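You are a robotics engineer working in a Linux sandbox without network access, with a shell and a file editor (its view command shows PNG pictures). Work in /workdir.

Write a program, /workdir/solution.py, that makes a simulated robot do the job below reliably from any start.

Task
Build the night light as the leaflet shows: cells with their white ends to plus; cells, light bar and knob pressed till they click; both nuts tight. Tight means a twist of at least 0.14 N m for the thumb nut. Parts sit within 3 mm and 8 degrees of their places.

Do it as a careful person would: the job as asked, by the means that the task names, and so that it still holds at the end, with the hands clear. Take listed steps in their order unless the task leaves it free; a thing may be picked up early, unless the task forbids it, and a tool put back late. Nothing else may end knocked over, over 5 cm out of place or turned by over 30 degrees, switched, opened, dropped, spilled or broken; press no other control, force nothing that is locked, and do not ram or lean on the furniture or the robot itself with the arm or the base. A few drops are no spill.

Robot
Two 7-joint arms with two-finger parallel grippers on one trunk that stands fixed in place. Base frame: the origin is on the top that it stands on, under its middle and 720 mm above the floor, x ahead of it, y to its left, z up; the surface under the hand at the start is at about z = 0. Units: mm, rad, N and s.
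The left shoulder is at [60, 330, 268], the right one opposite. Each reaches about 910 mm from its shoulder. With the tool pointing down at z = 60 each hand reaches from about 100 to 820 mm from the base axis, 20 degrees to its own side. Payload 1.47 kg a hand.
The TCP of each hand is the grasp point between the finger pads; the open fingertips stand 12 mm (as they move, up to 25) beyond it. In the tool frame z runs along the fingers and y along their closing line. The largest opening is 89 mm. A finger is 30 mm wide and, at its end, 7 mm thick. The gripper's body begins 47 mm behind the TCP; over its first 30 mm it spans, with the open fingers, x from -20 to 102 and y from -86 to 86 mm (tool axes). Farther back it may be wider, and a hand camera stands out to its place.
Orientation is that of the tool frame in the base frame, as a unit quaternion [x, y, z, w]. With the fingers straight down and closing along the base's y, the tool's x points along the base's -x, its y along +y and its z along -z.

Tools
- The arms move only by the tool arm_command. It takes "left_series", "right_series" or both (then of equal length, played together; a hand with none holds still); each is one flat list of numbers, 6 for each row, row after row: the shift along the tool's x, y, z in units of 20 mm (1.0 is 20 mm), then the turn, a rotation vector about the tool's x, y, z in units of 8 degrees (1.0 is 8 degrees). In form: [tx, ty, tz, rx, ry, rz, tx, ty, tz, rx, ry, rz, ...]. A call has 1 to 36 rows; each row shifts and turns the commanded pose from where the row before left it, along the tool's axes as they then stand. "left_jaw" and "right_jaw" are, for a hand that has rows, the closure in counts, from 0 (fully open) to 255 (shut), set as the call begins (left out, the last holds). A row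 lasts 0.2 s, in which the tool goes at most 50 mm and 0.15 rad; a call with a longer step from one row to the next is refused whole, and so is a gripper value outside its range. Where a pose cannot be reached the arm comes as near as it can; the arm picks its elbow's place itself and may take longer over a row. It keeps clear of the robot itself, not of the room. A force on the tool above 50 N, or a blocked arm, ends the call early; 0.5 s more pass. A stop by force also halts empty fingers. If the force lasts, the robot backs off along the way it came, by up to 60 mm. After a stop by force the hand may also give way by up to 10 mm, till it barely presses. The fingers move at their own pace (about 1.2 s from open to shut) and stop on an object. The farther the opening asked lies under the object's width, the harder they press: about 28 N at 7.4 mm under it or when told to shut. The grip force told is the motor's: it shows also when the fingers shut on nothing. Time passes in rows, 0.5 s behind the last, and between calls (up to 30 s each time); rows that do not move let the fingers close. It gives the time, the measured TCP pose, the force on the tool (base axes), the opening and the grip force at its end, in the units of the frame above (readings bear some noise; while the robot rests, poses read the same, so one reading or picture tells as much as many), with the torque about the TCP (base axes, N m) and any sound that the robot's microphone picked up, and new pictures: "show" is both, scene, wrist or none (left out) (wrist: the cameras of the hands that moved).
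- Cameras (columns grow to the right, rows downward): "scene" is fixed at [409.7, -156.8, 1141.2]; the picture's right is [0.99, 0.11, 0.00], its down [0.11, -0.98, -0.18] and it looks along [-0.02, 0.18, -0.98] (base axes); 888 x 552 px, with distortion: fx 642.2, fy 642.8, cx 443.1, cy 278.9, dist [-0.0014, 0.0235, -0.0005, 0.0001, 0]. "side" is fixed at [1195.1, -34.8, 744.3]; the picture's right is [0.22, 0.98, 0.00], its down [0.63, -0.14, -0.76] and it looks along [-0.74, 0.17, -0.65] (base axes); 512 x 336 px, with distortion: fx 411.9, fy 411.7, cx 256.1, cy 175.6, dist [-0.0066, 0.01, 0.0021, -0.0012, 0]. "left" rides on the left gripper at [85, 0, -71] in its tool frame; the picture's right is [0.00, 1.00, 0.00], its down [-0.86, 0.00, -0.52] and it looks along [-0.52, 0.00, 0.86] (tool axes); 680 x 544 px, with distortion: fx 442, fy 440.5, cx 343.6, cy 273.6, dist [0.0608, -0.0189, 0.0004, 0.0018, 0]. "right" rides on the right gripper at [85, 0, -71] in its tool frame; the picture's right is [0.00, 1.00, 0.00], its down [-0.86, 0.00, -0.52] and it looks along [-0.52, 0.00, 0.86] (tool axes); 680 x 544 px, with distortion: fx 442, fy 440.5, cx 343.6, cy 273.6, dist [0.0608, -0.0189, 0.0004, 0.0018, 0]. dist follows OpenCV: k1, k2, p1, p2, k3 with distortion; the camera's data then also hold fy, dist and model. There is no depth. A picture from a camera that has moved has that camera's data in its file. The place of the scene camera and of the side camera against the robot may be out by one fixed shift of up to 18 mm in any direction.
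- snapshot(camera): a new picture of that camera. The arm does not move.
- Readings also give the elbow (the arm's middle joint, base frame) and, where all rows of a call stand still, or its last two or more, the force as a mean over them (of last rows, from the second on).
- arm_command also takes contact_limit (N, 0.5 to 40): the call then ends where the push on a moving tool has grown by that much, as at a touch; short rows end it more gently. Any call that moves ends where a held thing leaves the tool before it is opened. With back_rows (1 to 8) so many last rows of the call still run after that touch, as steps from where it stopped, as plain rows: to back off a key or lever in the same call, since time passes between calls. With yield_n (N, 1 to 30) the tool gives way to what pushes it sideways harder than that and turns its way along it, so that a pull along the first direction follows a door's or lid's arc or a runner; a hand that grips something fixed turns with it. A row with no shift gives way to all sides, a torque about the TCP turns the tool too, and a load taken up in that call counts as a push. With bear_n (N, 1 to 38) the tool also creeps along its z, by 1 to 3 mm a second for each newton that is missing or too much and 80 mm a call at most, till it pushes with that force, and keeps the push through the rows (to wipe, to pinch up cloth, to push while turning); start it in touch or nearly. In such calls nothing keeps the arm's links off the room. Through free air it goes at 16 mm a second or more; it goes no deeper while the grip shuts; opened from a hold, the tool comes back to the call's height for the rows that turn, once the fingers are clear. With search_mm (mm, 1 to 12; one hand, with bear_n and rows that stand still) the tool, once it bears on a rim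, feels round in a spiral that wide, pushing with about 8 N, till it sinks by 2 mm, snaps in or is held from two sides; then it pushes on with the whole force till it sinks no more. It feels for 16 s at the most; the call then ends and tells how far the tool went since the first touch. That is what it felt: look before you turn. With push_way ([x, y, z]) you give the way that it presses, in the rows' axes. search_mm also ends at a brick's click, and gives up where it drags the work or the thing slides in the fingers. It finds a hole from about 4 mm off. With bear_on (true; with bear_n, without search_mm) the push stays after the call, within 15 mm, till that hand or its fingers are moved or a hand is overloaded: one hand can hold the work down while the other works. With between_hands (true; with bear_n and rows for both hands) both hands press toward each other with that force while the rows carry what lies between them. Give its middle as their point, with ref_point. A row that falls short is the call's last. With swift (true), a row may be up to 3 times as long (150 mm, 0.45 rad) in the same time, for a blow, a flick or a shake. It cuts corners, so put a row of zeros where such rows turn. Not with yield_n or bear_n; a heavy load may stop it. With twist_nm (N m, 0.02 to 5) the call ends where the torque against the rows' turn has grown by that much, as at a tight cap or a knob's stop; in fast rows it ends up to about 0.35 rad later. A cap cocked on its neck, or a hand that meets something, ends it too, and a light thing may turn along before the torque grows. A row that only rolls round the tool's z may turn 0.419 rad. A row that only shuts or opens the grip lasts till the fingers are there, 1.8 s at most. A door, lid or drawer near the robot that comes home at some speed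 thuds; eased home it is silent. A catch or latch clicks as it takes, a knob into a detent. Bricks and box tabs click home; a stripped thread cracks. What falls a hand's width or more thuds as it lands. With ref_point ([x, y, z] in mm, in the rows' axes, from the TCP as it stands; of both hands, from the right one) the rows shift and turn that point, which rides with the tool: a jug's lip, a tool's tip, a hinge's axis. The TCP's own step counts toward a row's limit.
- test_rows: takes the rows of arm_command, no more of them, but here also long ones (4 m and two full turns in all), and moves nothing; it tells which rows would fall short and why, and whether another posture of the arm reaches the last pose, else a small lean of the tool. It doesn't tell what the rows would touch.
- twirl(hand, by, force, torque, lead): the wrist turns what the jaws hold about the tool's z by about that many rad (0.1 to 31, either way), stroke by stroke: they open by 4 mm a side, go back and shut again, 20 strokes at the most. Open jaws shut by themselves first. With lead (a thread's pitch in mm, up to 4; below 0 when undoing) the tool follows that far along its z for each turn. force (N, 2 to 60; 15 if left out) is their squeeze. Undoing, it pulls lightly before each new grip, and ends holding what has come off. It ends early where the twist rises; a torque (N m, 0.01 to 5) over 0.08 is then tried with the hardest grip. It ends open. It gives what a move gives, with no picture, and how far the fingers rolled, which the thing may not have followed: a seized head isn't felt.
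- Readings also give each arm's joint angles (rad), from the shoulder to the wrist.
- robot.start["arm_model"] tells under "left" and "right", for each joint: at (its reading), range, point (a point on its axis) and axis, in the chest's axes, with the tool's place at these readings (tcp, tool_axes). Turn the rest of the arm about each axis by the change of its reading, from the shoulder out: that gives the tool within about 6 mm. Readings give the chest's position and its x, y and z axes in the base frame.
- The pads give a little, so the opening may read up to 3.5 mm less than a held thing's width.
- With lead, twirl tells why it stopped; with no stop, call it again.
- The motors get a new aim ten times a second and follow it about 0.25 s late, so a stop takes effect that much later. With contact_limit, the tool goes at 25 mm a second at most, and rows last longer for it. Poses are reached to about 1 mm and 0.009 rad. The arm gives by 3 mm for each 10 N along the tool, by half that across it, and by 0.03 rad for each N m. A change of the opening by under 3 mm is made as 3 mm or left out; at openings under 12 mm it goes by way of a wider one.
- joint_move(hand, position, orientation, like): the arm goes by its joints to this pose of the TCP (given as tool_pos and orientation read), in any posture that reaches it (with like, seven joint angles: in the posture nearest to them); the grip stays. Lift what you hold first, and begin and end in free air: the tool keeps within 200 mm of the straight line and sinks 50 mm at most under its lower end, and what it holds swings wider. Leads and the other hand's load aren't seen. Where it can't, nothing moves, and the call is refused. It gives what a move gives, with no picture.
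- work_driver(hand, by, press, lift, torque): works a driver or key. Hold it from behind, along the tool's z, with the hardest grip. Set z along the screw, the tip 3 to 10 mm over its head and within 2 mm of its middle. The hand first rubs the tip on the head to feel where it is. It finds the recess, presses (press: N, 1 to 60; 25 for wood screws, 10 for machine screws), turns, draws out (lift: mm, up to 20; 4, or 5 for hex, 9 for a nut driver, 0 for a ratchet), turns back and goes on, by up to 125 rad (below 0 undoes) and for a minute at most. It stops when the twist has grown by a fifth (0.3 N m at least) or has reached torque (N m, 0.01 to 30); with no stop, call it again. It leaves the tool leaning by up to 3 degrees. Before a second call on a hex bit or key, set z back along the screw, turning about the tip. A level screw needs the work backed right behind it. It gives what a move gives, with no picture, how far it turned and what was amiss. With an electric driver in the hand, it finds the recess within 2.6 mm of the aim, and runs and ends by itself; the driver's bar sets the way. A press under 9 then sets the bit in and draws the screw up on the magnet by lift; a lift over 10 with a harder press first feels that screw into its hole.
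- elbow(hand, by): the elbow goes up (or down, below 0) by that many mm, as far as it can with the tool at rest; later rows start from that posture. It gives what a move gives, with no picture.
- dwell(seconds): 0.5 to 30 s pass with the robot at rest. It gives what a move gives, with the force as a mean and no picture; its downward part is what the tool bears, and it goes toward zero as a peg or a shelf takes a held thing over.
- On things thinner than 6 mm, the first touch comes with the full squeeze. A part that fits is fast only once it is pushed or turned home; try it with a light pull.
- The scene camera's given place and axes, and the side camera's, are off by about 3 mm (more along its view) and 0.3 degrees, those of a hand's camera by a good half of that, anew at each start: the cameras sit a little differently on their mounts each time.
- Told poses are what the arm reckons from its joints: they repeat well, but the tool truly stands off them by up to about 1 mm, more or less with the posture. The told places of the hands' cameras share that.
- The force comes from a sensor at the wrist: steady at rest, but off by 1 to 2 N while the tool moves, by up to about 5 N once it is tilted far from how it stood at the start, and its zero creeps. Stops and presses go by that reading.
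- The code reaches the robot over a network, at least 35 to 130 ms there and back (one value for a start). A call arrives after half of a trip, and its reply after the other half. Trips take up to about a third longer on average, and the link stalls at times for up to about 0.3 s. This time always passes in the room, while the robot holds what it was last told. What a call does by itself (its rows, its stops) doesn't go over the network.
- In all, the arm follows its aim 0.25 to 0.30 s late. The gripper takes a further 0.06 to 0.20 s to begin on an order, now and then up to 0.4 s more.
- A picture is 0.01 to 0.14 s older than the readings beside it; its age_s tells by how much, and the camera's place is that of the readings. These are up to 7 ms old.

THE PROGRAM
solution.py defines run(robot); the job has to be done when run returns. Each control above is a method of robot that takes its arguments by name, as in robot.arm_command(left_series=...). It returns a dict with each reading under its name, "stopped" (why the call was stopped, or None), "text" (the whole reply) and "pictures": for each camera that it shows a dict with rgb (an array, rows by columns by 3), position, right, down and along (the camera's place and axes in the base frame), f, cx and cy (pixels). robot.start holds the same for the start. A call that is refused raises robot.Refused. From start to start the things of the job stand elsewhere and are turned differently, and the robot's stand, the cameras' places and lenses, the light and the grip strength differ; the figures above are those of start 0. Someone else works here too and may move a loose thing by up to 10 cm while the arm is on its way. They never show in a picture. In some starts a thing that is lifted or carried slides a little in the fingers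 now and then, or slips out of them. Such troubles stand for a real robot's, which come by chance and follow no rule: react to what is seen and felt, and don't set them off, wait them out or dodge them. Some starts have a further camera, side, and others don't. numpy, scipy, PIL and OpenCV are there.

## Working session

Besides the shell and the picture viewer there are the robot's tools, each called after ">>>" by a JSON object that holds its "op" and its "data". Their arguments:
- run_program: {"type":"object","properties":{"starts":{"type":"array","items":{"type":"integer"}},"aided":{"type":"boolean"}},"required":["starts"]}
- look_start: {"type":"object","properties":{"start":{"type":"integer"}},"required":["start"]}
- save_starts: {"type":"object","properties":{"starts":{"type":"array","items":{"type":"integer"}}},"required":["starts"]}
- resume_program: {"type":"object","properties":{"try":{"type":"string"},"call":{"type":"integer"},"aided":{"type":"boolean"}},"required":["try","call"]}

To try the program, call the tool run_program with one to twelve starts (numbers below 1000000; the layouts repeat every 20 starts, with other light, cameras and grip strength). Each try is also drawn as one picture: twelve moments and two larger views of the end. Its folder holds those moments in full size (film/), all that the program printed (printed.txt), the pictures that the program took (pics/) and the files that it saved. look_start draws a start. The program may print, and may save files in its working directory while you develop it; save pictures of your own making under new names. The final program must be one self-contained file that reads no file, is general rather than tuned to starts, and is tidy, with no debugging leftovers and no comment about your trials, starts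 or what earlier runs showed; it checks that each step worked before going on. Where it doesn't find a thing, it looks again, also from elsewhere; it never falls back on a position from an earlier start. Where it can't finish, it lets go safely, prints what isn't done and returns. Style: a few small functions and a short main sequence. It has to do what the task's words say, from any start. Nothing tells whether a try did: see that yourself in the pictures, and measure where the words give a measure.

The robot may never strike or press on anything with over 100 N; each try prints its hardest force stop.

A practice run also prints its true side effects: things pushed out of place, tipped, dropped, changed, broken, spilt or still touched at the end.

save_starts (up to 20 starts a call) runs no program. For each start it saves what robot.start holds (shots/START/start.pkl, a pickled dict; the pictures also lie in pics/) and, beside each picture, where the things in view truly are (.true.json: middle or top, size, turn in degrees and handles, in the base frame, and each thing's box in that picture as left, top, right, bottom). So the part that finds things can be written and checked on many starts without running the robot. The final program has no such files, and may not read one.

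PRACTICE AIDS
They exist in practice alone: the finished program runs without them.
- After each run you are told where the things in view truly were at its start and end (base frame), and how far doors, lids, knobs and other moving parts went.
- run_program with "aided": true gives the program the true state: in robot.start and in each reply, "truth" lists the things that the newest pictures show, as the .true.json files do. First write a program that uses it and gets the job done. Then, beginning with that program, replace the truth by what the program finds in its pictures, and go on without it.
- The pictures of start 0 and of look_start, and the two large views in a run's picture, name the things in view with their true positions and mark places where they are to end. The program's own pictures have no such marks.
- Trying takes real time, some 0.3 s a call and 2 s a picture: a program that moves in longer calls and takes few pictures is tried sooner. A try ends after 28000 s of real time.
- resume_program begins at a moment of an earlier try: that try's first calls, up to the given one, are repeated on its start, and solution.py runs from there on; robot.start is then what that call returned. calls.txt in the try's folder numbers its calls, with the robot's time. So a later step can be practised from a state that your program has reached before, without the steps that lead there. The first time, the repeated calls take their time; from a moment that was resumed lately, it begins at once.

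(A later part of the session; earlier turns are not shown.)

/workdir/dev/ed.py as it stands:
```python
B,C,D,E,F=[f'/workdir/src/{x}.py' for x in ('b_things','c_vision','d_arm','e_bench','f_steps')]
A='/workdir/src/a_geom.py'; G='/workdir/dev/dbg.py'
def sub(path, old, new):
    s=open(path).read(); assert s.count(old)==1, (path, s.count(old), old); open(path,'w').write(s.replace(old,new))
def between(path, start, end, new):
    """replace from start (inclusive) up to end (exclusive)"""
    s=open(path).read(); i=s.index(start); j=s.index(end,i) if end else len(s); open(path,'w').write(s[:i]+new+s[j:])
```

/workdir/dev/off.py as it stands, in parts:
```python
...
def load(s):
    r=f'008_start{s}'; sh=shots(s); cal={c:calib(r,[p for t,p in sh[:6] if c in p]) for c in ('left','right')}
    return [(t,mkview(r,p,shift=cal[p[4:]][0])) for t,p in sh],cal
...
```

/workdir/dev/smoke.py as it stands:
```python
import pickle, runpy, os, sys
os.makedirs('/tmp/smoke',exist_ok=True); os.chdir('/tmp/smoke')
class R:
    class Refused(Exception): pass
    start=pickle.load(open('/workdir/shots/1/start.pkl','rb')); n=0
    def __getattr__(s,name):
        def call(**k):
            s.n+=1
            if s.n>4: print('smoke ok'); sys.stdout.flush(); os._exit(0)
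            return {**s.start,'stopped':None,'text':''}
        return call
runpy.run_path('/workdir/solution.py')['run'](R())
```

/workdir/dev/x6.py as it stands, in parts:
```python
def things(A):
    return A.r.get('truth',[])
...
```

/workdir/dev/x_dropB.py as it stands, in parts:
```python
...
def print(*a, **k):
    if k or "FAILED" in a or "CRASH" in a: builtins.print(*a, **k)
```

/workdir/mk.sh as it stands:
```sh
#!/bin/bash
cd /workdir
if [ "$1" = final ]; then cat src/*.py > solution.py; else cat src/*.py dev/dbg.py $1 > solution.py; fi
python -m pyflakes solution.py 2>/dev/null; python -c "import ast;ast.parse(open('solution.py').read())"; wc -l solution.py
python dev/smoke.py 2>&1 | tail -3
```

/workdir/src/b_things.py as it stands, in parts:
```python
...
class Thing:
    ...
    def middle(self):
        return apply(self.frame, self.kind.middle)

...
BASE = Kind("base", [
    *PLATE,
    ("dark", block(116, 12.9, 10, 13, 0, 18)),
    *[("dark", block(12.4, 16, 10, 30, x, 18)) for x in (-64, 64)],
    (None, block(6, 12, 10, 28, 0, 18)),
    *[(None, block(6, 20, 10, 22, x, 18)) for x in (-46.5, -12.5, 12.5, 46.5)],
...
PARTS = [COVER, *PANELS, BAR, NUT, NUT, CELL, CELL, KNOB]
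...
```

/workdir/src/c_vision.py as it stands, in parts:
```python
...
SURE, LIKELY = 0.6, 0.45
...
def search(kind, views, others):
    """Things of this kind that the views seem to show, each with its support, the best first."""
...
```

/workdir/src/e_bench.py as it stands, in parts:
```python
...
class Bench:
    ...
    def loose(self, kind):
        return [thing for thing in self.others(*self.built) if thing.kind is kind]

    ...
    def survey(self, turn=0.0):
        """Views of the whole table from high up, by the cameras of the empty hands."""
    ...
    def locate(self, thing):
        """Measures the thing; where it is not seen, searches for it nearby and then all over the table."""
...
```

```bash
cd /workdir; cat src/e_bench.py
```

```text
# ------------------------------------------------------------------------------------------------------------- bench

SURVEY_TURNS = (0, 0.5, -0.5)
SURVEY_SPOTS = [(230, 130, 430), (520, 150, 380)]


class Bench:
    """The two arms, the things known to be on the table, and the parts among them that are built onto the base."""

    def __init__(self, robot):
        self.arms = [Arm(robot, "right"), Arm(robot, "left")]
        self.things, self.built = [Thing(TABLE), Thing(STAND), Thing(BERTH), Thing(UNSEEN)], []
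        self.out, self.board, self.base = self.arms[1], None, None
        self.setbacks, self.dice = 0, np.random.default_rng(0)

    def whim(self):
        """A random cost that grows with the setbacks, so that what failed is not tried the same way again."""
        return self.dice.random() * min(self.setbacks, 3)

    def others(self, *things):
        """The things on the table but these."""
        return [thing for thing in self.things if thing not in (*things, *(arm.held for arm in self.arms))]

    def loose(self, kind):
        return [thing for thing in self.others(*self.built) if thing.kind is kind]

    def room(self, parts, limit, *ignored):
        """How far the parts are from the things on the table, up to the limit."""
        for part, thing in product(parts, self.others(*ignored)):
            limit = part.room_to(thing, limit)
        return limit

    def partner(self, arm):
        return self.arms[arm is self.arms[0]]

    def link_room(self, arm, joints, other_links=None):
        """How far the arm's links are from the tall things and from the other arm's, which is parked if not told."""
        tall = [apply(thing.frame, thing.kind.surface) for thing in self.things if thing.kind in (STAND, LEAFLET, UNSEEN)]
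        links, other_links = arm.links(joints), self.partner(arm).parked_links if other_links is None else other_links
        return min(cdist(links, np.vstack(tall)).min(), cdist(links, other_links).min() - LINK_RADIUS) - LINK_RADIUS

    def posture(self, arm, tool):
        """Joint angles that reach the tool frame with the links clear, or None."""
        best, most = None, 8
        for swing in (0, 0.3, 0.6, 0.9, 1.2, -0.3, -0.6):
            joints = arm.solve(tool, arm.rough_joints(tool, swing))
            room = -1 if joints is None else self.link_room(arm, joints)
            if room > most:
                best, most = joints, room
            if most > 35 or (best is None and joints is None and swing > 0):
                break
        return best

    def strain(self, arm, tool, lift=90):
        """The cost of reaching the tool frame: for a stretched or folded elbow, a wound-up wrist and near obstacles."""
        joints = self.posture(arm, tool)
        if joints is None or arm.solve(raised(tool, lift), joints) is None:
            return np.inf
        cramped = max(0, 35 - self.link_room(arm, joints))
        return 5 * max(0, 1.5 - joints[3]) + 10 * max(0, joints[3] - 2.8) + abs(joints[6]) / 5 + cramped / 6

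    def rooms(self, arm, joints):
        """How far the hand and the links are from everything in this posture, with the other arm where it is now."""
        hand, other = arm.hand(arm.chain(joints)[2]), self.partner(arm)
        limit = min(part.room_to(thing, 15) for part, thing in product(hand, other.hand(other.tool)))
        return np.array([self.room(hand, limit), self.link_room(arm, joints, other.links(other.joints))])

    def is_clear(self, arm, route, margins):
        legs = sorted(zip(route, route[1:]), key=lambda leg: -norm(leg[1] - leg[0]))
        return all((self.rooms(arm, joints) >= margins).all() for start, end in legs
                   for joints in np.linspace(start, end, int(abs(end - start).max() / 0.06) + 3)[1:-1])

    def route(self, arm, goal):
        """Postures that lead to the goal clear of everything: up, across and down, or else by some posture aside."""
        start, end = arm.joints, arm.parked_joints if goal is arm.parking else self.posture(arm, goal)
        if end is None:
            raise Trouble("a pose is out of reach")
        floor = 100 if norm((goal - arm.tool)[:2, 3]) > 80 else 0
        ups, downs = arm.lifted(arm.tool, start, floor), arm.lifted(goal, end, floor)
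        pairs = sorted(product(range(len(ups)), range(len(downs))), key=sum)
        routes = [[start, ups[up], downs[down], end] for up, down in pairs]
        detours = [[start, up, arm.nudged((up + down) / 2, self.dice), down, end] for _, up, down, _ in routes * 8]
        rooms = np.minimum(self.rooms(arm, start), self.rooms(arm, end))
        for wanted, route in [*product((15, 6), routes), *product([10], detours)]:
            if self.is_clear(arm, route, np.minimum(np.minimum(rooms, 1.3 * rooms), wanted) - 2):
                return route
        raise Trouble("no clear way was found")

    def follow(self, arm, goal):
        route = self.route(arm, goal)
        steps = [joints for start, end in zip(route, route[1:]) if start is not end
                 for joints in np.linspace(start, end, int(abs(end - start)[:6].max() / 0.8) + 2)[1:]]
        for joints in steps:
            if arm.swing(joints, goal if joints is steps[-1] else arm.chain(joints)[2]):
                raise Trouble("the arm was stopped on its way")

    def park(self):
        if self.out:
            self.follow(self.out, self.out.parking)
        self.out = None

    def travel(self, arm, goal):
        """Takes the tool to the goal, with the other arm out of the way."""
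        if self.out is not arm:
            self.park()
        self.out = arm
        self.follow(arm, goal)

    def look_from(self, arm, tool):
        self.travel(arm, tool)
        if arm.gap < OPEN - 1:
            arm.grip(OPEN)
        return arm.look()

    def survey(self, turn=0.0):
        """Views of the whole table from high up, by the cameras of the empty hands."""
        views = []
        for arm in (arm for arm in self.arms if not arm.held):
            own = []
            for x, y, z in SURVEY_SPOTS:
                tool = downward((x + 40 * abs(turn), -y * arm.inward, z), turn * arm.inward, 0.54)
                own.append(self.look_from(arm, tool))
            if arm.camera is CAMERA:
                arm.calibrate(own)
            views += own
        return views

    def take_stock(self):
        """Finds the board, the leaflet and all parts, and looks closer at the parts that are in doubt."""
        for arm in self.arms:
            arm.move(raised(arm.tool, max(0, 380 - arm.tool[2, 3])), 30)
        views, supports, fixtures = [], {}, self.things[:-1]
        for turn in SURVEY_TURNS:
            views += self.survey(turn)
            self.board, support = search(BOARD, views, fixtures)[0]
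            if support > LIKELY - 0.1:
                break
        else:
            raise Trouble("the board was not found")
        align(views, self.board, fixtures)
        self.things = [*fixtures, self.board]
        for kind in (LEAFLET, BASE, *PARTS):
            thing, supports[thing] = search(kind, views, self.things)[0]
            self.things.append(thing)
        self.base = self.loose(BASE)[0]
        for thing, support in supports.items():
            if thing.kind is BASE or (thing.kind in PARTS and support < SURE):
                self.locate(thing)

    def build_in(self, thing):
        """Notes that the part is in its place. With the cover on, the base hides what is under it."""
        self.built.append(thing)
        if thing.kind is COVER:
            self.things, self.built, self.base.kind = self.others(*self.built), [], COVERED_BASE

    def viewpoint(self, thing, earlier):
        """The best arm and tool frame for a close look at the thing, from another side than the earlier views."""
        options = []
        for arm, extra, tilt, yaw in product(self.arms, (0, 70, 150), (0, -0.3, 0.3), np.arange(12) * pi / 6):
            distance = 150 + thing.kind.radius + extra
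            tool = downward(thing.middle, yaw, tilt) @ pose(-apply(CAMERA, (0, 0, distance)))
            alike = max([0, *(abs(view.frame[:3, 0] @ tool[:3, 1] + 0.1) for view in earlier)])
            cost = extra / 70 + 2 * abs(tilt) + 6 * alike + 2 * (arm is not self.out) + norm(turn_of(inv(arm.tool) @ tool)) / 3
            cost += self.whim()
            options += [] if arm.held else [(cost, arm, tool)]
        best = (99, None, None)
        for cost, arm, tool in sorted(options, key=first):
            if cost < best[0] and self.room(arm.hand(tool, OPEN), 20) >= 20:
                eye, points = apply(tool, CAMERA[:3, 3]), apply(thing.frame, thing.kind.surface[::7])
                hidden = np.any([other.kind.crossed(other.local(eye), other.local(points), -1)
                                 for other in self.others(thing, self.base, *self.built)], 0)
                best = min(best, (cost + 6 * hidden.mean() + self.strain(arm, tool, 50) / 2, arm, tool), key=first)
        if best[1] is None:
            raise Trouble(f"the {thing.kind.name} cannot be looked at")
        return best[1:]

    def look_at(self, thing, views):
        return [*views, self.look_from(*self.viewpoint(thing, views))]

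    def on_base(self, thing):
        return (abs(self.base.local(thing.middle)[:2]) < BASE.half[:2]).all() and thing.kind in PARTS

    def shift(self, thing, frame):
        """Notes that the thing is at this frame. All that is on the base goes along with it."""
        change = frame @ inv(thing.frame)
        for part in [thing, *filter(self.on_base, self.others() if thing is self.base else ())]:
            part.frame = change @ part.frame

    def refit(self, thing, views, guesses=(), reaches=(5, 3, 1.5, 0.8)):
        """Measures the thing anew, and tells whether the views show it."""
        if thing in (self.board, self.base):
            self.shift(thing, pose((*thing.frame[:2, 3], thing.kind.level), (0, 0, yaw_of(thing.frame))))
        found, support = settle(thing.kind, [thing.frame, *guesses], views, self.others(thing), reaches)
        if thing.kind is KNOB and hole_vote(found, views) < 0:
            found, support = settle(KNOB, [found.frame @ KNOB_FLIP], views, self.others(thing), reaches)
        if thing.kind in SMALL:
            found.frame = levelled(found.frame, thing.kind.middle, 0 if thing.kind is CELL else 2)
        if support > LIKELY:
            self.shift(thing, found.frame)
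        return support > LIKELY

    def rest_guesses(self, thing):
        """Other ways in which a part may lie on its spot, at its height or on what is under it."""
        floor, flips = floor_under(thing.middle, [self.board]), BOTH_WAYS[:1 + (thing.kind is CELL)]
        spot = pose((0, 0, floor), (0, 0, np.arctan2(thing.frame[1, 0], thing.frame[0, 0])))
        rests = [spot @ flip @ rest for rest in thing.kind.rests for flip in flips]
        return [moved(rest, (thing.middle - apply(rest, thing.kind.middle)) * (1, 1, kept))
                for rest in rests for kept in (1, 0) if thing is not self.base]

    def measure(self, thing):
        """Looks at the thing and its neighbours from two sides or more; returns the views, and whether they show it."""
        views = self.look_at(thing, self.look_at(thing, []))
        for other in self.others(thing, *self.built):
            if other.kind in (BOARD, self.base.kind, BAR, CELL, KNOB) and other.room_to(thing, 30) < 30:
                self.refit(other, views)
        seen = self.refit(thing, views, self.rest_guesses(thing))
        if seen and thing.kind in (KNOB, NUT) and lean_of(thing.frame) > 0.25:
            views = self.look_at(thing, self.look_at(thing, views))
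            seen = self.refit(thing, views, self.rest_guesses(thing))
        return views, seen

    def locate(self, thing):
        """Measures the thing; where it is not seen, searches for it nearby and then all over the table."""
        views, seen = self.measure(thing)
        if not seen and self.on_base(thing):
            self.locate(self.base)
            views, seen = self.measure(thing)
        for turn in () if seen else (None, *SURVEY_TURNS[::-1]):
            views, tried = views if turn is None else self.survey(turn), []
            others = self.others(thing, *(self.built if thing is self.base else ()))
            for found, support in search(thing.kind, views, others):
                if support > LIKELY - 0.1 and all(norm(found.middle - place) > 15 for place in tried):
                    tried.append(found.middle)
                    self.shift(thing, found.frame)
                    if self.measure(thing)[1]:
                        return
        if not seen:
            raise Trouble(f"the {thing.kind.name} was not found")
```

```bash
cd /workdir; cat src/f_steps.py; cat dev/dbg.py; cat dev/x_res.py dev/x_dropB.py; cat tr.sh
```

```text
# ---------------------------------------------------------------------------------------------------------- handling

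def grips(width, height, beyond, offsets=(0,), tilts=(0,), rolls=(0,), yaws=(0, pi)):
    """Grips across a part, as cost, width and tool frame; the fingertips go so far beyond a point at that height."""
    def grip(yaw, offset, tilt, roll):
        aside = np.clip(offset, -12, 12)
        point = apply(pose(turn=(0, 0, yaw)), (offset - aside, 0, height))
        depth = beyond + 0.27 * width * abs(roll) - tip_reach(width)
        tool = downward(point, yaw, tilt) @ pose(turn=(roll, 0, 0)) @ pose((aside, 0, depth))
        return abs(offset) / 15 + 4 * abs(tilt) + 3 * abs(roll), width, tool

    return [grip(*choice) for choice in product(yaws, offsets, tilts, rolls)]


def either_way(*values):
    return [0, *values, *-np.array(values)]


def righting_grips(width, height):
    """Grips on a round part from any side, costed by how far from upright the hand can set it down."""
    return [(abs(offset) / 15 + 15 * max(0, tilt - 1.15, -0.7 - tilt), *grips(width, height, 4, [offset], [tilt])[0][1:])
            for offset, tilt in product(either_way(4, 8), np.arange(-2.8, 3.3, 0.2))]


def face_grips(height):
    """Grips on a panel from above, with the fingertips at that height or, at a cost, higher up."""
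    return [(extra / 5, *grip[1:]) for extra in (0, 10, 18) for grip in grips(4, height + extra, 0)]


def corner_grips(kind):
    """Grips on a panel's faces, at its outermost corner in any direction."""
    frames = [pose(turn=(0, angle, 0)) for angle in np.arange(12) * pi / 6]
    corners = [kind.surface[(kind.surface @ frame[:3, 2]).argmax()] * (1, 0, 1) for frame in frames]
    return [(3, 4, pose(corner) @ frame @ grip) for corner, frame in zip(corners, frames) for _, _, grip in grips(4, 0, 18)]


def passing_grips(flip, width, height, beyond):
    """Grips near either end of a part that lies overturned so, which leave its middle free for the other hand."""
    options = grips(width, height, beyond, (55, -55), rolls=either_way(0.25))
    return [(cost, width, inv(flip) @ grip) for cost, _, grip in options]


# turns leave a part the same; grips serve to build it in, spare grips only to move it to a free spot, and passing grips
# to hand it over; entry is how far above its seat it may first meet something, and slack how far it rests unpressed.
Handling = namedtuple("Handling", "turns entry slack grips spare passing", defaults=[[]])
ROUND = [pose(turn=(0, 0, angle)) for angle in np.arange(24) * pi / 12]
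ROLLED = [pose((0, 0, 6.9), (angle, 0, 0)) @ pose((0, 0, -6.9)) for angle in either_way(0.15)]
TAB_GRIPS = [(4 * lift, TAB, face @ pose(turn=(pi / 2, 0, 0)) @ downward((0, -9, lift - 2 + tip_reach(TAB)), yaw))
             for lift, face, yaw in product((0.5, 1.2, 1.9), BOTH_WAYS, (pi / 2, -pi / 2))]
HANDLING = {
    CELL: Handling(ROLLED, 13, 8.5, grips(13.8, 6.9, 3.5, either_way(6, 12), either_way(0.15, 0.3)), [
        *grips(13.8, 6.9, 3.5, either_way(18, 26), either_way(0.3)), *grips(13.8, 6.9, -0.5, either_way(8), (0.4, -0.4)),
        *grips(49, 6.9, 3.5, either_way(4, 9), either_way(0.25, 0.5), yaws=(pi / 2, -pi / 2))]),
    BAR: Handling(BOTH_WAYS, 8, 6, *(grips(35.8, 9.9, 4.3, offsets, either_way(0.15), either_way(0.2, 0.4), [0])
                                     for offsets in (either_way(15, 30), either_way(45, 58, 70)[1:])),
                  passing_grips(BAR_FLIP, 35.8, 4.9, 3.5)),
    COVER: Handling([np.eye(4)], 49, 2, grips(59, 26, 10, either_way(15)), grips(59, 30, 5, either_way(35)), [
        grip for way in zip(COVER_FLIPS, (38, 59, 38), (46, 26, 46)) for grip in passing_grips(*way, 8)]),
    NUT: Handling(ROUND, 11, 7, grips(22, 9.5, 4.5, either_way(4, 8), yaws=[0]), righting_grips(22, 9.5)),
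    KNOB: Handling(ROUND, 11, 5, grips(21, 9, 4, either_way(4, 8), yaws=[0]), righting_grips(21, 8)),
    **{kind: Handling([np.eye(4)], 13, 2.5, face_grips(height), corner_grips(kind), TAB_GRIPS)
       for kind, height in zip(PANELS, (18, 55, 88))},
}
MEETING_SPOTS = [(480, 0, 170), (540, -60, 220), (440, -80, 300)]
Plan = namedtuple("Plan", "cost arm width gap grip take_turn put_turn", defaults=[None] * 6)


def rate_tool(bench, tool, gaps, thing):
    """The cost of closing the fingers with the tool at this frame, for leaning and for being near other things."""
    lean, room = pi - lean_of(tool), 4 * (lean_of(tool) > pi - 1)
    for gap, back in zip((*gaps, gaps[0]), (0, 0, 20)):
        room = room > 0.3 and bench.room([Thing(hand_kind(round(gap)), tool @ pose((0, 0, -back)))], room, thing)
    return (4 - room) ** 2 / 3 + 3 * lean + 10 * max(0, lean - 0.3) if room > 0.3 else np.inf


def cheapest(bench, tools, gaps, thing):
    """For each arm, the cost and the index of the cheapest among these tool frames."""
    best = {arm: (np.inf, 0) for arm in bench.arms}
    rated = [(rate_tool(bench, tool, gaps, thing) + bench.whim(), n) for n, tool in enumerate(tools)]
    for (cost, n), arm in product(sorted(rated), best):
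        if cost < best[arm][0]:
            best[arm] = min(best[arm], (cost + bench.strain(arm, tools[n]), n))
    return best


def plan_grip(bench, thing, choices, target=None):
    """The best of these grips for taking the thing and putting it at the target; with no target, for taking it only."""
    handling, best = HANDLING[thing.kind], Plan(np.inf)
    options = [(cost + extra, width, width + play, grip)
               for play, extra in ((13, 0), (7, 1.5)) for cost, width, grip in choices]
    for cost, width, gap, grip in sorted(options, key=first):
        if cost > best.cost:
            break
        takes = cheapest(bench, [thing.frame @ turn @ grip for turn in handling.turns], (gap, width), thing)
        puts = dict.fromkeys(takes, (0, 0))
        if target is not None and cost + min(takes.values())[0] < best.cost:
            tools = [raised(target, handling.slack) @ turn @ grip for turn in handling.turns]
            puts = cheapest(bench, tools, (width + 8, width), thing)
        for arm in bench.arms:
            total = cost + takes[arm][0] + puts[arm][0] + 0.7 * (arm is not bench.out)
            if total < best.cost:
                best = Plan(total, arm, width, gap, grip, handling.turns[takes[arm][1]], handling.turns[puts[arm][1]])
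    return best


def take(bench, thing, plan):
    """Closes the fingers on the thing, from close by and after a last look at it."""
    arm, name = plan.arm, thing.kind.name
    belief = stiffness((3, 3, 0.5), (0.01, 0.01, 0.03), arm.tool)
    thing.frame, support = fit(thing.kind, thing.frame, belief, [arm.look()], bench.others(thing))
    if support < LIKELY:
        raise Trouble(f"the {name} is not where it was")
    goal = thing.frame @ plan.take_turn @ plan.grip
    arm.reach(goal @ pose((0, 0, -26 if thing.kind in (COVER, *PANELS) else -16)))
    if arm.touch(goal[:3, 2] * (inv(arm.tool) @ goal)[2, 3]):
        arm.move(arm.aim @ pose((0, 0, -0.7)))
    deep_enough = (inv(arm.tool) @ goal)[2, 3] < 2.5
    if deep_enough:
        arm.grip(0)
    if not deep_enough or not -4 < arm.gap - plan.width < 2:
        arm.grip(plan.gap)
        arm.move(goal @ pose((0, 0, -45)))
        raise Trouble(f"the {name} was not caught")
    in_hand = inv(arm.tool) @ thing.frame @ plan.take_turn
    arm.held, arm.taken_at = thing, arm.aim
    arm.grasp = moved(in_hand, (0, -apply(in_hand, thing.kind.middle)[1], 0))


def pick(bench, thing, plan):
    """Takes the thing and lifts it."""
    arm = plan.arm
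    arm.grip(plan.gap)
    bench.travel(arm, thing.frame @ plan.take_turn @ plan.grip @ pose((0, 0, -45)))
    take(bench, thing, plan)
    arm.move(arm.aim @ pose((0, 0, -20)), 4)
    arm.move(arm.aim @ pose((0, 0, -30)))


def free_spot(bench, arm):
    """A tool frame that has the held part on a free spot of the board, as upright as the hand can turn it."""
    held, spots = Thing(arm.held.kind, arm.grasp), apply(bench.board.frame, grid(np.arange(-250, 251, 25), np.arange(-110, 111, 22), [0]))
    tilt = min(np.arange(-0.4, 0.86, 0.05), key=lambda tilt: lean_of(downward((0, 0, 0), 0, tilt) @ held.frame))
    for spot in sorted(spots, key=lambda spot: norm(spot - (440, 0, 0)) + norm(spot - arm.tool[:3, 3]) / 2):
        if bench.room([Thing(CLEARING, pose(spot))], 4) < 4:
            continue
        tools = [downward((0, 0, 0), yaw, tilt) for yaw in np.arange(12) * pi / 6]
        for tool in sorted(tools, key=lambda tool: norm(turn_of(inv(arm.tool) @ tool))):
            lowest = min(apply(part.frame, part.kind.surface)[:, 2].min() for part in arm.hand(tool))
            tool = moved(tool, (*(spot - apply(tool, held.middle))[:2], BOARD_TOP - lowest))
            if bench.room(arm.hand(raised(tool, 8), arm.gap + 10), 7) >= 7 and bench.strain(arm, tool) < 3:
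                return tool
    raise Trouble("there is no free spot")


def release(arm):
    """Opens the fingers a little and draws them back."""
    arm.held.frame, arm.held = arm.tool @ arm.grasp, None
    arm.grip(max(arm.gap + 10, 14))
    arm.move(arm.aim @ pose((0, 0, -55)))


def set_down(bench, arm, tool):
    """Lowers the held part till it rests, with the tool near this frame, and lets go."""
    bench.travel(arm, raised(tool, 35))
    arm.reach(raised(tool, 18))
    arm.touch((0, 0, -22))
    release(arm)


def rate_meeting(bench, giver, giving, taking):
    """The cost of having both tools at these frames, or infinity where the arms would come near each other."""
    arms, tools = (giver, bench.partner(giver)), (giving, taking)
    if taking[2, 2] > 0.2 or taking[1, 2] * giver.inward > -0.3:
        return np.inf
    cost = sum(bench.strain(arm, tool) for arm, tool in zip(arms, tools))
    if cost == np.inf or cdist(*(arm.links(bench.posture(arm, tool)) for arm, tool in zip(arms, tools))).min() < 130:
        return np.inf
    hands = [Thing(hand_kind(round(OPEN)), tool) for tool in tools]
    return cost - hands[0].room_to(hands[1], 6) - bench.room([*giver.hand(giving), hands[1]], 25)


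def plan_handover(bench, giver, target):
    """The best tool frame for holding an overturned part out, and the plan for the hand that takes it to the target."""
    handling, taker, options = HANDLING[giver.held.kind], bench.partner(giver), []
    plans = [Plan(bench.strain(taker, target @ turn @ grip), taker, width, width + 16, turn @ grip, np.eye(4))
             for cost, width, grip in handling.grips for turn in handling.turns if cost == 0]
    for place, yaw, lean, roll in product(MEETING_SPOTS, either_way(0.5), (pi / 4, pi / 2), np.arange(4) * pi / 2):
        giving = downward(place, yaw) @ pose(turn=(giver.inward * lean, 0, 0)) @ pose(turn=(0, 0, roll))
        for plan in plans:
            cost = plan.cost + rate_meeting(bench, giver, giving, giving @ giver.grasp @ plan.grip)
            options.append((cost + abs(yaw) + bench.whim(), giving, plan))
    cost, giving, plan = min(options, key=first)
    if cost == np.inf:
        raise Trouble("the hands cannot meet")
    return giving, plan


def hand_over(bench, giver, target):
    """Passes an overturned part to the other hand, which takes it by its top."""
    part, (giving, plan) = giver.held, plan_handover(bench, giver, target)
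    bench.travel(giver, giving)
    part.frame, taker = giver.tool @ giver.grasp, plan.arm
    try:
        taker.grip(plan.gap)
        bench.follow(taker, part.frame @ plan.grip @ pose((0, 0, -45)))
        take(bench, part, plan)
        taker.taken_at, bench.out = target @ plan.grip, taker
        release(giver)
    finally:
        idle = bench.partner(bench.out)
        bench.follow(idle, idle.parking)


def refit_held(arm, view, grasp):
    """Measures how the part sits in the fingers, which took it with this grasp."""
    kind, tool = view.hand.pop().kind, view.hand[0].frame
    along, pitch = (0.15, 0.004) if kind in (NUT, KNOB, *PANELS) else (3, 0.03)
    belief = stiffness((along, 0.4, 2), (0.1 if kind is BAR else 0.005, pitch, 0.004), tool)
    frame, support = fit(kind, tool @ grasp, belief, [view], [], (4, 2.5, 1.5, 0.8))
    if support > LIKELY - 0.1:
        arm.grasp = inv(tool) @ frame
    view.hand.append(Thing(kind, tool @ arm.grasp))
    return support


def tap_rim(arm, tool):
    """Taps the held panel on the rim beside its slot, which shows how far it has slid in the fingers."""
    arm.reach(raised(tool, 16))
    if arm.touch((0, 0, -22)):
        arm.grasp = pose((0, 0, (arm.tool - tool)[2, 3])) @ arm.grasp
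    arm.move(raised(arm.tool, 8), 4)


def put(bench, arm, anchor, seat):
    """Lowers the held part into its seat, which is given in the anchor's frame, and leaves it gripped."""
    kind, handling, grasp = arm.held.kind, HANDLING[arm.held.kind], arm.grasp

    def goal(height, side=0):
        return raised(anchor.frame @ seat @ pose((0, side, 0)) @ inv(arm.grasp), height)

    def aside():
        options = [goal(handling.entry + 30) @ pose((0, side, 0)) for side in (-45, 45)]
        return max(options, key=lambda tool: (bench.posture(arm, tool) is not None, bench.room(arm.hand(tool), 20),
                                              anchor.local(tool[:3, 3])[1]))

    bench.travel(arm, aside())
    views = [arm.look()]
    refit_held(arm, views[0], grasp)
    if not bench.refit(anchor, views, reaches=(8, 5, 3, 1.5, 0.8)):
        raise Trouble(f"the {anchor.kind.name} is not where it was")
    for offset in [(0, 0), (1, 0), (-1, 0), (0, 1), (0, -1), (2, 0), (-2, 0)]:
        bench.travel(arm, goal(handling.entry + 14))
        views = [views[0], arm.look()]
        refit_held(arm, views[1], grasp)
        bench.refit(anchor, views, reaches=(3, 1.5, 0.8))
        if kind in PANELS:
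            tap_rim(arm, goal(SLOT_DEPTH, 6))
        arm.reach(goal(handling.entry + 5) @ pose((*offset, 0)))
        for _ in range(3):
            arm.touch((0, 0, (goal(-3) - arm.tool)[2, 3]))
            if (arm.tool - goal(0))[2, 3] < handling.slack:
                return
            arm.push(4)
        arm.move(raised(arm.aim, handling.entry + 8), 4)
    raise Trouble(f"the {kind.name} does not go in")


def top_of(thing):
    return apply(thing.frame, thing.kind.surface)[:, 2].max()


def come_over(bench, thing, gaps, height):
    """Brings the handiest arm over the thing; returns it, and the tool frame with the fingertips at that height."""
    place = (*thing.middle[:2], height + tip_reach(gaps[1]))
    tools = [downward(place, yaw_of(bench.base.frame) + n * pi / 2) for n in range(4)]
    best = cheapest(bench, tools, gaps, thing)
    arm = min(best, key=lambda arm: best[arm][0] + 0.7 * (arm is not bench.out))
    if best[arm][0] == np.inf:
        raise Trouble(f"the {thing.kind.name} is out of reach")
    above = raised(tools[best[arm][1]], top_of(thing) - height + 5)
    arm.grip(gaps[0])
    bench.travel(arm, raised(above, 30))
    arm.reach(above)
    return arm, tools[best[arm][1]]


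def drag(bench, panel):
    """Slides a fallen panel under the fingertips to where they can get at its tab."""
    arm, tool = come_over(bench, panel, (0, 0), panel.middle[2] + 2)

    def frees_tab(shift):
        way = [Thing(part.kind, moved(part.frame, shift * share + (0, 0, 3)))
               for share in (0.25, 0.5, 0.75, 1) for part in (panel, *arm.hand(tool))]
        hands = [Thing(hand_kind(TAB + 13), way[-2].frame @ grip) for _, _, grip in TAB_GRIPS[:4]]
        return bench.room(way, 1, panel) >= 1 and any(bench.room([hand], 7, panel) >= 7 for hand in hands)

    steps = np.arange(-120, 121, 15)
    shift = next(filter(frees_tab, sorted(grid(steps, steps, [0]), key=lambda shift: norm(shift) + 20 * bench.whim())), None)
    if shift is not None and arm.touch((0, 0, (tool - arm.tool)[2, 3] - 5)):
        arm.push(8)
        arm.move(moved(arm.aim, shift), 4)
        arm.push(0)
        panel.frame = moved(panel.frame, shift)
    arm.move(raised(arm.aim, 45))
    return shift is not None


def press(bench, thing):
    """Presses the part with shut fingers till it clicks."""
    arm, _ = come_over(bench, thing, (0, 0), top_of(thing))
    clicks = arm.clicks
    touched = arm.touch((0, 0, -10))
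    for force in range(5, 45 * touched, 5):
        arm.push(force)
        if arm.clicks > clicks and force >= 20:
            break
    arm.push(5)
    arm.push(0)
    arm.move(raised(arm.aim, 45))
    return touched


def turn_nut(arm):
    """One stroke on a gripped nut, bearing on it to hold the base still. Tells whether the nut is tight."""
    arm.push(10)
    tight = arm.roll(4, 0.12, twist_nm=0.06)
    if tight:
        for force in (10, 18, 22):
            arm.push(force)
        tight = arm.roll(0.8, 0.02, twist_nm=0.2)
    arm.push(0)
    return tight


def tighten(bench, nut):
    """Screws the nut down stroke by stroke, and tells whether it came tight."""
    arm, tool = come_over(bench, nut, (32, 22), bench.base.frame[2, 3] + 54)
    tight, strokes = False, 0 if arm.touch((0, 0, (tool - arm.tool)[2, 3])) else 16
    while strokes and not tight:
        arm.roll(-2 - arm.inward * arm.joints[6])
        arm.reach(moved(arm.aim, (tool - arm.aim)[:3, 3]))
        arm.grip(0)
        strokes = (strokes - 1) * (abs(arm.gap - 21.5) < 2)
        tight = strokes and turn_nut(arm)
        arm.grip(32)
    arm.move(raised(arm.tool, 45))
    return tight


# --------------------------------------------------------------------------------------------------------------- job

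STEPS = [
    (CELL, (29.5, 18, 14.1)), (CELL, (-29.5, 18, 14.1)), (BAR, (0, 18, 23)), (COVER, (0, 18, 10)),
    (NUT, (-84, 18, 48)), (NUT, (84, 18, 48)), (KNOB, (0, -30, 13)),
    *[(kind, (0, y, 40)) for kind, y in zip(PANELS, (3, 18, 33))],
]
FASTEN = {CELL: press, BAR: press, KNOB: press, NUT: tighten}


def height_in_seat(thing, target):
    """How far the part stands above its seat; infinite where it is not in the seat's mouth, or the wrong way round."""
    miss = thing.middle - apply(target, thing.kind.middle)
    askew = min(norm(turn_of(inv(target @ turn) @ thing.frame)) for turn in HANDLING[thing.kind].turns)
    return miss[2] if norm(miss[:2]) < 2.8 and askew < 0.25 and -3 < miss[2] < HANDLING[thing.kind].slack else np.inf


def move_aside(bench, thing):
    """Takes the part to a free spot, or first the loose part that keeps the fingers from it."""
    near = [part for kind in (CELL, BAR, KNOB, NUT, COVER) for part in bench.loose(kind) if part.room_to(thing, 25) < 25]
    for part in dict.fromkeys([thing, *sorted(near, key=lambda part: part.room_to(thing, 25))]):
        plan = plan_grip(bench, part, HANDLING[part.kind].grips + HANDLING[part.kind].spare)
        if plan.arm:
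            pick(bench, part, plan)
            return set_down(bench, plan.arm, free_spot(bench, plan.arm))
        if part.kind in PANELS and abs(part.frame[2, 1]) > 0.8 and drag(bench, part):
            return None
    raise Trouble(f"no grip was found for the {thing.kind.name}")


def bring(bench, thing, seat):
    """Puts the part in its seat; where it is awkward to grip as that needs, it is only moved aside."""
    target, handling = bench.base.frame @ seat, HANDLING[thing.kind]
    plan, passing = plan_grip(bench, thing, handling.grips, target), plan_grip(bench, thing, handling.passing)
    if passing.cost + 10 < plan.cost:
        plan = passing
    elif plan.cost > (20 if thing.kind in PANELS else 5):
        if plan.cost >= plan_grip(bench, thing, handling.grips + handling.spare).cost + 5:
            return move_aside(bench, thing)
    pick(bench, thing, plan)
    if plan is passing:
        hand_over(bench, plan.arm, target)
    put(bench, bench.out, bench.base, seat @ plan.put_turn)
    bench.out.grasp = bench.out.grasp @ inv(plan.put_turn)
    return release(bench.out)


def let_go(bench):
    """Puts a part that is still in the fingers back in its stand or where it was taken, or else down where it is."""
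    arm = bench.out
    try:
        if arm and arm.held and arm.held.kind in PANELS and arm.grasp[2, 2] < -0.95:
            put(bench, arm, bench.board, pose((*STAND_PLACES[PANELS.index(arm.held.kind)], 22 - SLOT_DEPTH)))
            release(arm)
        elif arm and arm.held:
            set_down(bench, arm, arm.taken_at)
    except Trouble:
        if arm.held:
            arm.touch((0, 0, -arm.tool[2, 3]))
            release(arm)


def install(bench, kind, seat):
    """Brings a part of this kind to its seat and fastens it, till a look shows it there."""
    thing, fastened, bench.setbacks = max(bench.loose(kind), key=lambda thing: thing.middle[2]), False, 0
    for attempt in range(14):
        try:
            if attempt and fastened is None:
                bench.locate(bench.base)
            bench.locate(thing)
            height = height_in_seat(thing, bench.base.frame @ seat)
            if height < 2.5 and (fastened or kind not in FASTEN):
                return bench.build_in(thing)
            if height < np.inf and kind in FASTEN:
                fastened = FASTEN[kind](bench, thing)
            else:
                fastened = False
                bring(bench, thing, seat)
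        except Trouble as trouble:
            print(trouble)
            let_go(bench)
            fastened, bench.setbacks = None, bench.setbacks + 1
            if bench.setbacks > 5:
                break
    raise Trouble(f"the {kind.name} could not be put in its place")


def run(robot):
    bench, to_do = Bench(robot), list(STEPS)
    try:
        bench.take_stock()
        for kind, place in STEPS:
            install(bench, kind, pose(place))
            to_do.pop(0)
    except (Trouble, robot.Refused) as trouble:
        print(f"{trouble}; not done:", ", ".join(kind.name for kind, _ in to_do))
        let_go(bench)
    try:
        bench.park()
    except Trouble as trouble:
        print(trouble)


# ---- debugging appendix (not part of the final program)
import time as _time, traceback as _tb, pickle as _pk
_LOG = open("log.txt", "w", buffering=1)
_S = dict(calls=0, clock=0.0, truth={}, views=[], t0=_time.time())
_NAMES = {'board': 'board', 'leaflet': 'leaflet', 'base': 'light base', 'light bar': 'bar', 'thumb nut': 'nut'}
def _f(a, n=1): return '[' + ' '.join(f'{x:.{n}f}' for x in np.ravel(a)) + ']'
def _log(*a): print(f"#{_S['calls']} {_S['clock']:.0f}s", *a, file=_LOG)
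def _fr(kind, F): return f"{_f(apply(F, kind.middle))} yaw {np.degrees(np.arctan2(-F[0,1], F[1,1])):.1f} lean {np.degrees(lean_of(F)):.1f}"
def _vs(kind, F):
    c = [t for t in _S['truth'].get(_NAMES.get(kind.name, kind.name), [])]
    if not c: return ''
    t = min(c, key=lambda t: norm(t['centre'] - apply(F, kind.middle)))
    return f" | d {_f(apply(F, kind.middle) - t['centre'])} yaw {t['yaw']:.0f} tilt {t['tilt']}"
class _Robot:
    def __init__(s, robot): s.r = robot; s.start = robot.start; s.note(robot.start)
    def note(s, r):
        _S['clock'] = r.get('clock', _S['clock'])
        for k in ('board', 'leaflet', 'light base', 'cover', 'bar', 'nut', 'cell', 'knob', 'forest panel', 'mountain panel', 'sun panel'):
            c = [t for t in r.get('truth', []) if k in t['name'].replace('night light kit', 'kit')]
            if c: _S['truth'][k] = c
    def __getattr__(s, name):
        def call(**k):
            _S['calls'] += 1
            try: r = getattr(s.r, name)(**k)
            except s.r.Refused as e:
                _log('REFUSED', name, e); raise
            s.note(r)
            x = ' | '.join(l for l in r['text'].split('\n') if l and not l.startswith(('left_', 'right_', 'chest', 'clock', 'left joints', 'right joints', 'picture')))
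            if x and (r['stopped'] or 'heard' in x or 'reach' in x): _log('    >>', x[:200])
            return r
        return s.r.Refused if name == 'Refused' else call
def _wrap(owner, name, after):
    g = globals(); f = g[name] if owner is None else getattr(owner, name)
    def w(*a, **k):
        t = _time.process_time(); r = f(*a, **k); m = after(r, *a, **k)
        dt = _time.process_time() - t
        if m: _log(m + (f' ({dt:.0f} cpu)' if dt > 3 else ''))
        return r
    if owner is None: g[name] = w
    else: setattr(owner, name, w)
def _st(a): return f"{a.side[0]} {_f(a.tool[:3,3])} gap {a.gap} F {_f(a.force - a.zero)} Mz {a.moment[2]}"
_wrap(None, 'search', lambda r, kind, views, others: f"search {kind.name} {r[0][1]:.2f} {_fr(kind, r[0][0].frame)}{_vs(kind, r[0][0].frame)}")
_settle = settle
def settle(kind, guesses, views, others, reaches):
    r = _settle(kind, guesses, views, others, reaches); _S['support'] = r[1]; _S['found'] = r[0].frame; return r
_wrap(Bench, 'refit', lambda r, b, t, views, *a, **k: f"  refit {t.kind.name} n{len(views)} {_S['support']:.2f} {_fr(t.kind, _S['found'])}{_vs(t.kind, _S['found'])}")
_fit = fit
def fit(*a, **k):
    r = _fit(*a, **k); _S['fit'] = r; return r
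_wrap(None, 'refit_held', lambda r, a, v, g: f"  held {r:.2f} in tool {_f(apply(a.grasp, a.held.kind.middle))} turn {_f(np.degrees(turn_of(a.grasp @ inv(_S['held0']))))} {_fr(a.held.kind, v.hand[1].frame)}{_vs(a.held.kind, v.hand[1].frame)}")
_wrap(None, 'plan_grip', lambda r, b, t, c, *a: c and f"plan {t.kind.name} {'direct' if a else 'passing' if c is HANDLING[t.kind].passing else 'detour'} {r.cost:.1f} " + (f"{r.arm.side} gap {r.gap:.0f} grip {_f(r.grip[:3,3])} z {_f(r.grip[:3,2],2)} tool z {_f((t.frame @ r.take_turn @ r.grip)[:3,2],2)}" if r.arm else ''))
_wrap(None, 'release', lambda r, a: "released")
_wrap(None, 'height_in_seat', lambda r, t, T: f"seat? {t.kind.name} {r:.1f} miss {_f(t.middle - apply(T, t.kind.middle))}")
def _picked(r, b, t, p):
    a = p.arm; _S['held0'] = a.grasp; return f"picked {t.kind.name} last look {_S['fit'][1]:.2f} {_fr(t.kind, t.frame)} in tool {_f(apply(a.grasp, t.kind.middle))} gap {a.gap} F {_f(a.force - a.zero)}"
_wrap(None, 'take', _picked)
_wrap(None, 'tap_rim', lambda r, a, t: f"   tapped {_f(apply(a.grasp, a.held.kind.middle))}")
_wrap(None, 'drag', lambda r, *a: f'dragged {r}')
_wrap(None, 'hand_over', lambda r, *a: 'handed over')
_wrap(Bench, 'follow', lambda r, b, a, g: f"   go {a.side[0]} {_f(g[:3,3],0)} q {_f(a.joints)} links {b.link_room(a, a.joints):.0f}")
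_wrap(Arm, 'reach', lambda r, a, g: f"   reach err {_f((a.tool - g)[:3,3])} {_st(a)}")
_wrap(Arm, 'touch', lambda r, a, s: f"   touch {r} {_st(a)}")
_wrap(Arm, 'push', lambda r, a, f: f"   push {f} {_st(a)}")
_wrap(Arm, 'roll', lambda r, a, ang, *x, **k: f"   roll {ang:.2f} {r} yaw {yaw_of(a.tool):.2f} j1 {a.joints[0]:.1f} j7 {a.joints[6]:.2f} links {_S['bench'].link_room(a, a.joints):.0f} {_st(a)}")
_wrap(Arm, 'calibrate', lambda r, a, v: f"calibrate {_f((a.camera - CAMERA)[:3,3], 2)} {_S['fit'][1]:.2f}")
_wrap(None, 'install', lambda r, b, k, *a: f"=== DONE {k.name}")
def _kn(k): return k.name + ('/c' if k is COVERED_BASE else '')
def _looked(v, a):
    _S['views'].append(dict(call=_S['calls'], side=a.side, frame=v.frame, tool=a.tool, gap=a.gap, held=a.held and (_kn(a.held.kind), a.grasp),
        things=[(_kn(t.kind), t.frame) for t in _S['bench'].others()], truth=a.reply.get('truth')))
    _pk.dump(_S['views'], open('views.pkl', 'wb'))
_wrap(Arm, 'look', _looked)
_wrap(Bench, '__init__', lambda r, b, robot: _S.update(bench=b))
_Ti = Trouble.__init__
def _ti(s, m): _log('!!! TROUBLE', m, _S.get('shut') if 'caught' in m else ''); _Ti(s, m)
_wrap(Arm, 'grip', lambda r, a, g: _S.update(shut=a.gap) if g == 0 else None)
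Trouble.__init__ = _ti
_run = run
def run(robot):
    try: _run(_Robot(robot))
    except Exception:
        _log(_tb.format_exc()); print('CRASH', _tb.format_exc()[-300:])
    _log(f'END real {_time.time() - _S["t0"]:.0f} cpu {_time.process_time():.0f}')

PARTS.remove(CELL)
STEPS = STEPS[2:3]
_search = search
def search(kind, views, others):
    if kind is BASE or (kind is BAR and STEPS[0][0] is not BAR):
        t = _S['truth']['light base'][0]; F = pose((*t['centre'][:2], 10), (0, 0, np.radians(t['yaw'])))
        return [(Thing(kind, F if kind is BASE else F @ pose((0, 18, 23))), 0.9)]
    return _search(kind, views, others)

# ---- drop drill: lets each part fall once on its way, to exercise the recovery
_put, _dropped = put, set()
def put(bench, arm, anchor, seat):
    thing = arm.held
    if thing in _dropped or thing.kind not in _DROP or anchor is not bench.base: return _put(bench, arm, anchor, seat)
    _dropped.add(thing); rng = np.random.default_rng(int(abs(arm.tool[:3, 3].sum()) * 1000))
    goal = raised(anchor.frame @ seat @ inv(arm.grasp), HANDLING[thing.kind].entry + 30)
    q = bench.posture(arm, goal); f = rng.uniform(0.15, 0.8)
    mid = arm.chain(arm.joints + f * (q - arm.joints))[2]; mid = raised(mid, max(0, max(goal[2, 3], arm.tool[2, 3]) + 10 - mid[2, 3]))
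    while bench.room(arm.hand(mid), 12) < 12: mid = raised(mid, 10)
    bench.travel(arm, mid)
    d = (goal - mid)[:3, 3] * (1, 1, 0); d = inv(mid)[:3, :3] @ d / norm(d) * rng.uniform(4, 14)
    arm.held = None; thing.frame = raised(arm.tool @ arm.grasp, (arm.taken_at - arm.tool)[2, 3])
    arm.send([np.r_[d, 0, 0, 0]] * 3, arm.gap + 8); arm.aim = arm.tool; arm.send([STILL] * 5)
    raise Trouble(f"DRILL dropped {thing.kind.name} at {_f(mid[:3, 3], 0)}")
_DROP = PARTS
STEPS = [STEPS[0], STEPS[2], STEPS[3], (NUT, (84, 18, 52)), *STEPS[6:]]
FASTEN[NUT] = lambda bench, nut: True
_install = install
def install(bench, kind, seat):
    try: _install(bench, kind, seat)
    except Trouble as t:
        print('FAILED', t)
        if kind is COVER: raise
import builtins
def print(*a, **k):
    if k or "FAILED" in a or "CRASH" in a: builtins.print(*a, **k)
#!/bin/bash
# tr.sh RUN_START from_pattern nlines
grep -Ev "${4:-go [rl] |reach err|touch|push|roll|>> |calibrate|refit board}" runs/$1/log.txt | awk -v p="$2" '$0~p{f=1} f' | cut -c1-200 | head -${3:-30}
```

View /workdir/start0/pics/000_scene.png

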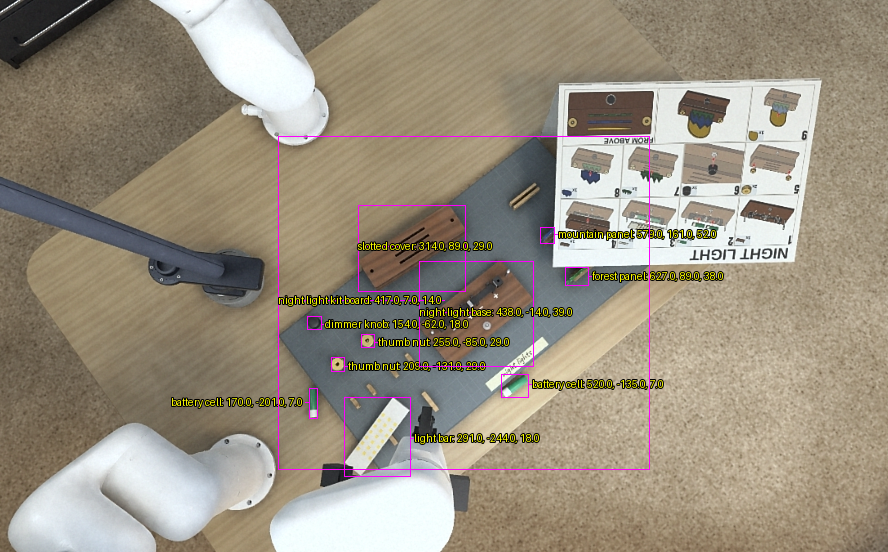

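```bash
cd /workdir; ls; ls runs | tail -40; ls shots | head -50; ls shots/0 shots/0/pics; cat shots/0/pics/*scene*.true.json | python -c "
import json,sys
d=json.load(sys.stdin)
for t in (d if isinstance(d,list) else d.get('things',d)): print(t)"
```

```text
dev
fk.sh
lg.sh
mk.sh
mont.py
pics
pr.sh
runs
shots
solution.py
src
start0
tr.sh
truth.py
v
015_start59
015_start61
015_start62
015_start66
015_start74
015_start75
016_start44
017_start101
017_start102
017_start103
017_start105
017_start107
017_start109
019_start121
019_start122
019_start123
019_start125
019_start127
019_start129
019_start136
019_start139
020_start141
020_start142
020_start143
020_start144
020_start145
020_start147
020_start148
020_start150
020_start151
020_start154
020_start155
020_start159
022_start160
023_start125
024_start139
025_start125
026_start139
027_start139
028_start122
0
1
10
11
12
13
14
15
154
16
17
18
19
2
20
21
22
23
24
25
26
27
28
29
3
30
31
32
33
34
35
36
37
38
39
4
5
6
7
8
9
shots/0:
pics
start.pkl

shots/0/pics:
000_left.json
000_left.png
000_left.true.json
000_right.json
000_right.png
000_right.true.json
000_scene.json
000_scene.png
000_scene.true.json
000_side.json
000_side.png
000_side.true.json
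{'name': 'slotted cover', 'centre': [314.0, 89.0, 29.0], 'size': [190.0, 58.0, 38.0], 'yaw': 39.0, 'tilt': 0, 'foot_top_z': [10.0, 48.0], 'box': [358, 205, 465, 291]}
{'name': 'forest panel', 'centre': [627.0, 89.0, 38.0], 'size': [100.0, 4.0, 56.0], 'yaw': 46.0, 'tilt': 1, 'foot_top_z': [10.0, 66.0], 'box': [565, 267, 588, 285]}
{'name': 'mountain panel', 'centre': [579.0, 161.0, 52.0], 'size': [100.0, 4.0, 83.0], 'yaw': 45.0, 'tilt': 0, 'foot_top_z': [10.0, 94.0], 'box': [540, 227, 554, 243]}
{'name': 'sun panel', 'centre': [641.0, 285.0, 8.0], 'size': [100.0, 4.0, 116.0], 'yaw': 71.0, 'tilt': 90, 'foot_top_z': [0.0, 16.0]}
{'name': 'battery cell', 'centre': [170.0, -201.0, 7.0], 'size': [49.0, 14.0, 14.0], 'yaw': -79.0, 'tilt': 0, 'foot_top_z': [0.0, 14.0], 'box': [309, 388, 317, 418]}
{'name': 'battery cell', 'centre': [520.0, -135.0, 7.0], 'size': [49.0, 14.0, 14.0], 'yaw': -138.0, 'tilt': 18, 'foot_top_z': [-2.0, 16.0], 'box': [501, 374, 528, 397]}
{'name': 'light bar', 'centre': [291.0, -244.0, 18.0], 'size': [140.0, 36.0, 14.0], 'yaw': -121.0, 'tilt': 10, 'foot_top_z': [-2.0, 37.0], 'box': [344, 397, 410, 476]}
{'name': 'thumb nut', 'centre': [209.0, -131.0, 29.0], 'size': [22.0, 21.0, 14.0], 'yaw': 45.0, 'tilt': 0, 'foot_top_z': [22.0, 36.0], 'box': [331, 357, 344, 371]}
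{'name': 'thumb nut', 'centre': [255.0, -85.0, 29.0], 'size': [22.0, 21.0, 14.0], 'yaw': 45.0, 'tilt': 0, 'foot_top_z': [22.0, 36.0], 'box': [361, 334, 374, 347]}
{'name': 'dimmer knob', 'centre': [154.0, -62.0, 18.0], 'size': [22.0, 21.0, 16.0], 'yaw': 86.0, 'tilt': 0, 'foot_top_z': [10.0, 26.0], 'box': [307, 316, 321, 329]}
{'name': 'night light base', 'centre': [438.0, -14.0, 39.0], 'size': [190.0, 94.0, 58.0], 'yaw': 45.0, 'tilt': 0, 'foot_top_z': [10.0, 68.0], 'box': [419, 261, 533, 366]}
{'name': 'night light kit board', 'centre': [417.0, 7.0, 14.0], 'size': [600.0, 320.0, 27.0], 'yaw': 45.0, 'tilt': 0, 'foot_top_z': [0.0, 27.0], 'box': [278, 136, 649, 469]}
```

```bash
cd /workdir; PYTHONPATH=dev python - <<'EOF'
from ed import *
sub(E,'''        self.base = self.loose(BASE)[0]
        for thing, support in supports.items():
            if thing.kind is BASE or (thing.kind in PARTS and support < SURE):
                self.locate(thing)
''','''        self.base = self.loose(BASE)[0]
        self.locate(self.base)
        for part in (thing for thing in supports if thing.kind in PARTS and supports[thing] < SURE):
            try:
                self.locate(part)
            except Trouble:
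                self.things.remove(part)

    def next_part(self, kind):
        """The topmost loose part of this kind. One that has not been seen so far is searched for again."""
        if not self.loose(kind):
            self.things.append(search(kind, self.survey(), self.things)[0][0])
        return max(self.loose(kind), key=lambda thing: thing.middle[2])
''')
sub(F,'''max(bench.loose(kind), key=lambda thing: thing.middle[2]), False, 0''','''bench.next_part(kind), False, 0''')
EOF
./mk.sh
```

```text
1556 solution.py
smoke ok
```

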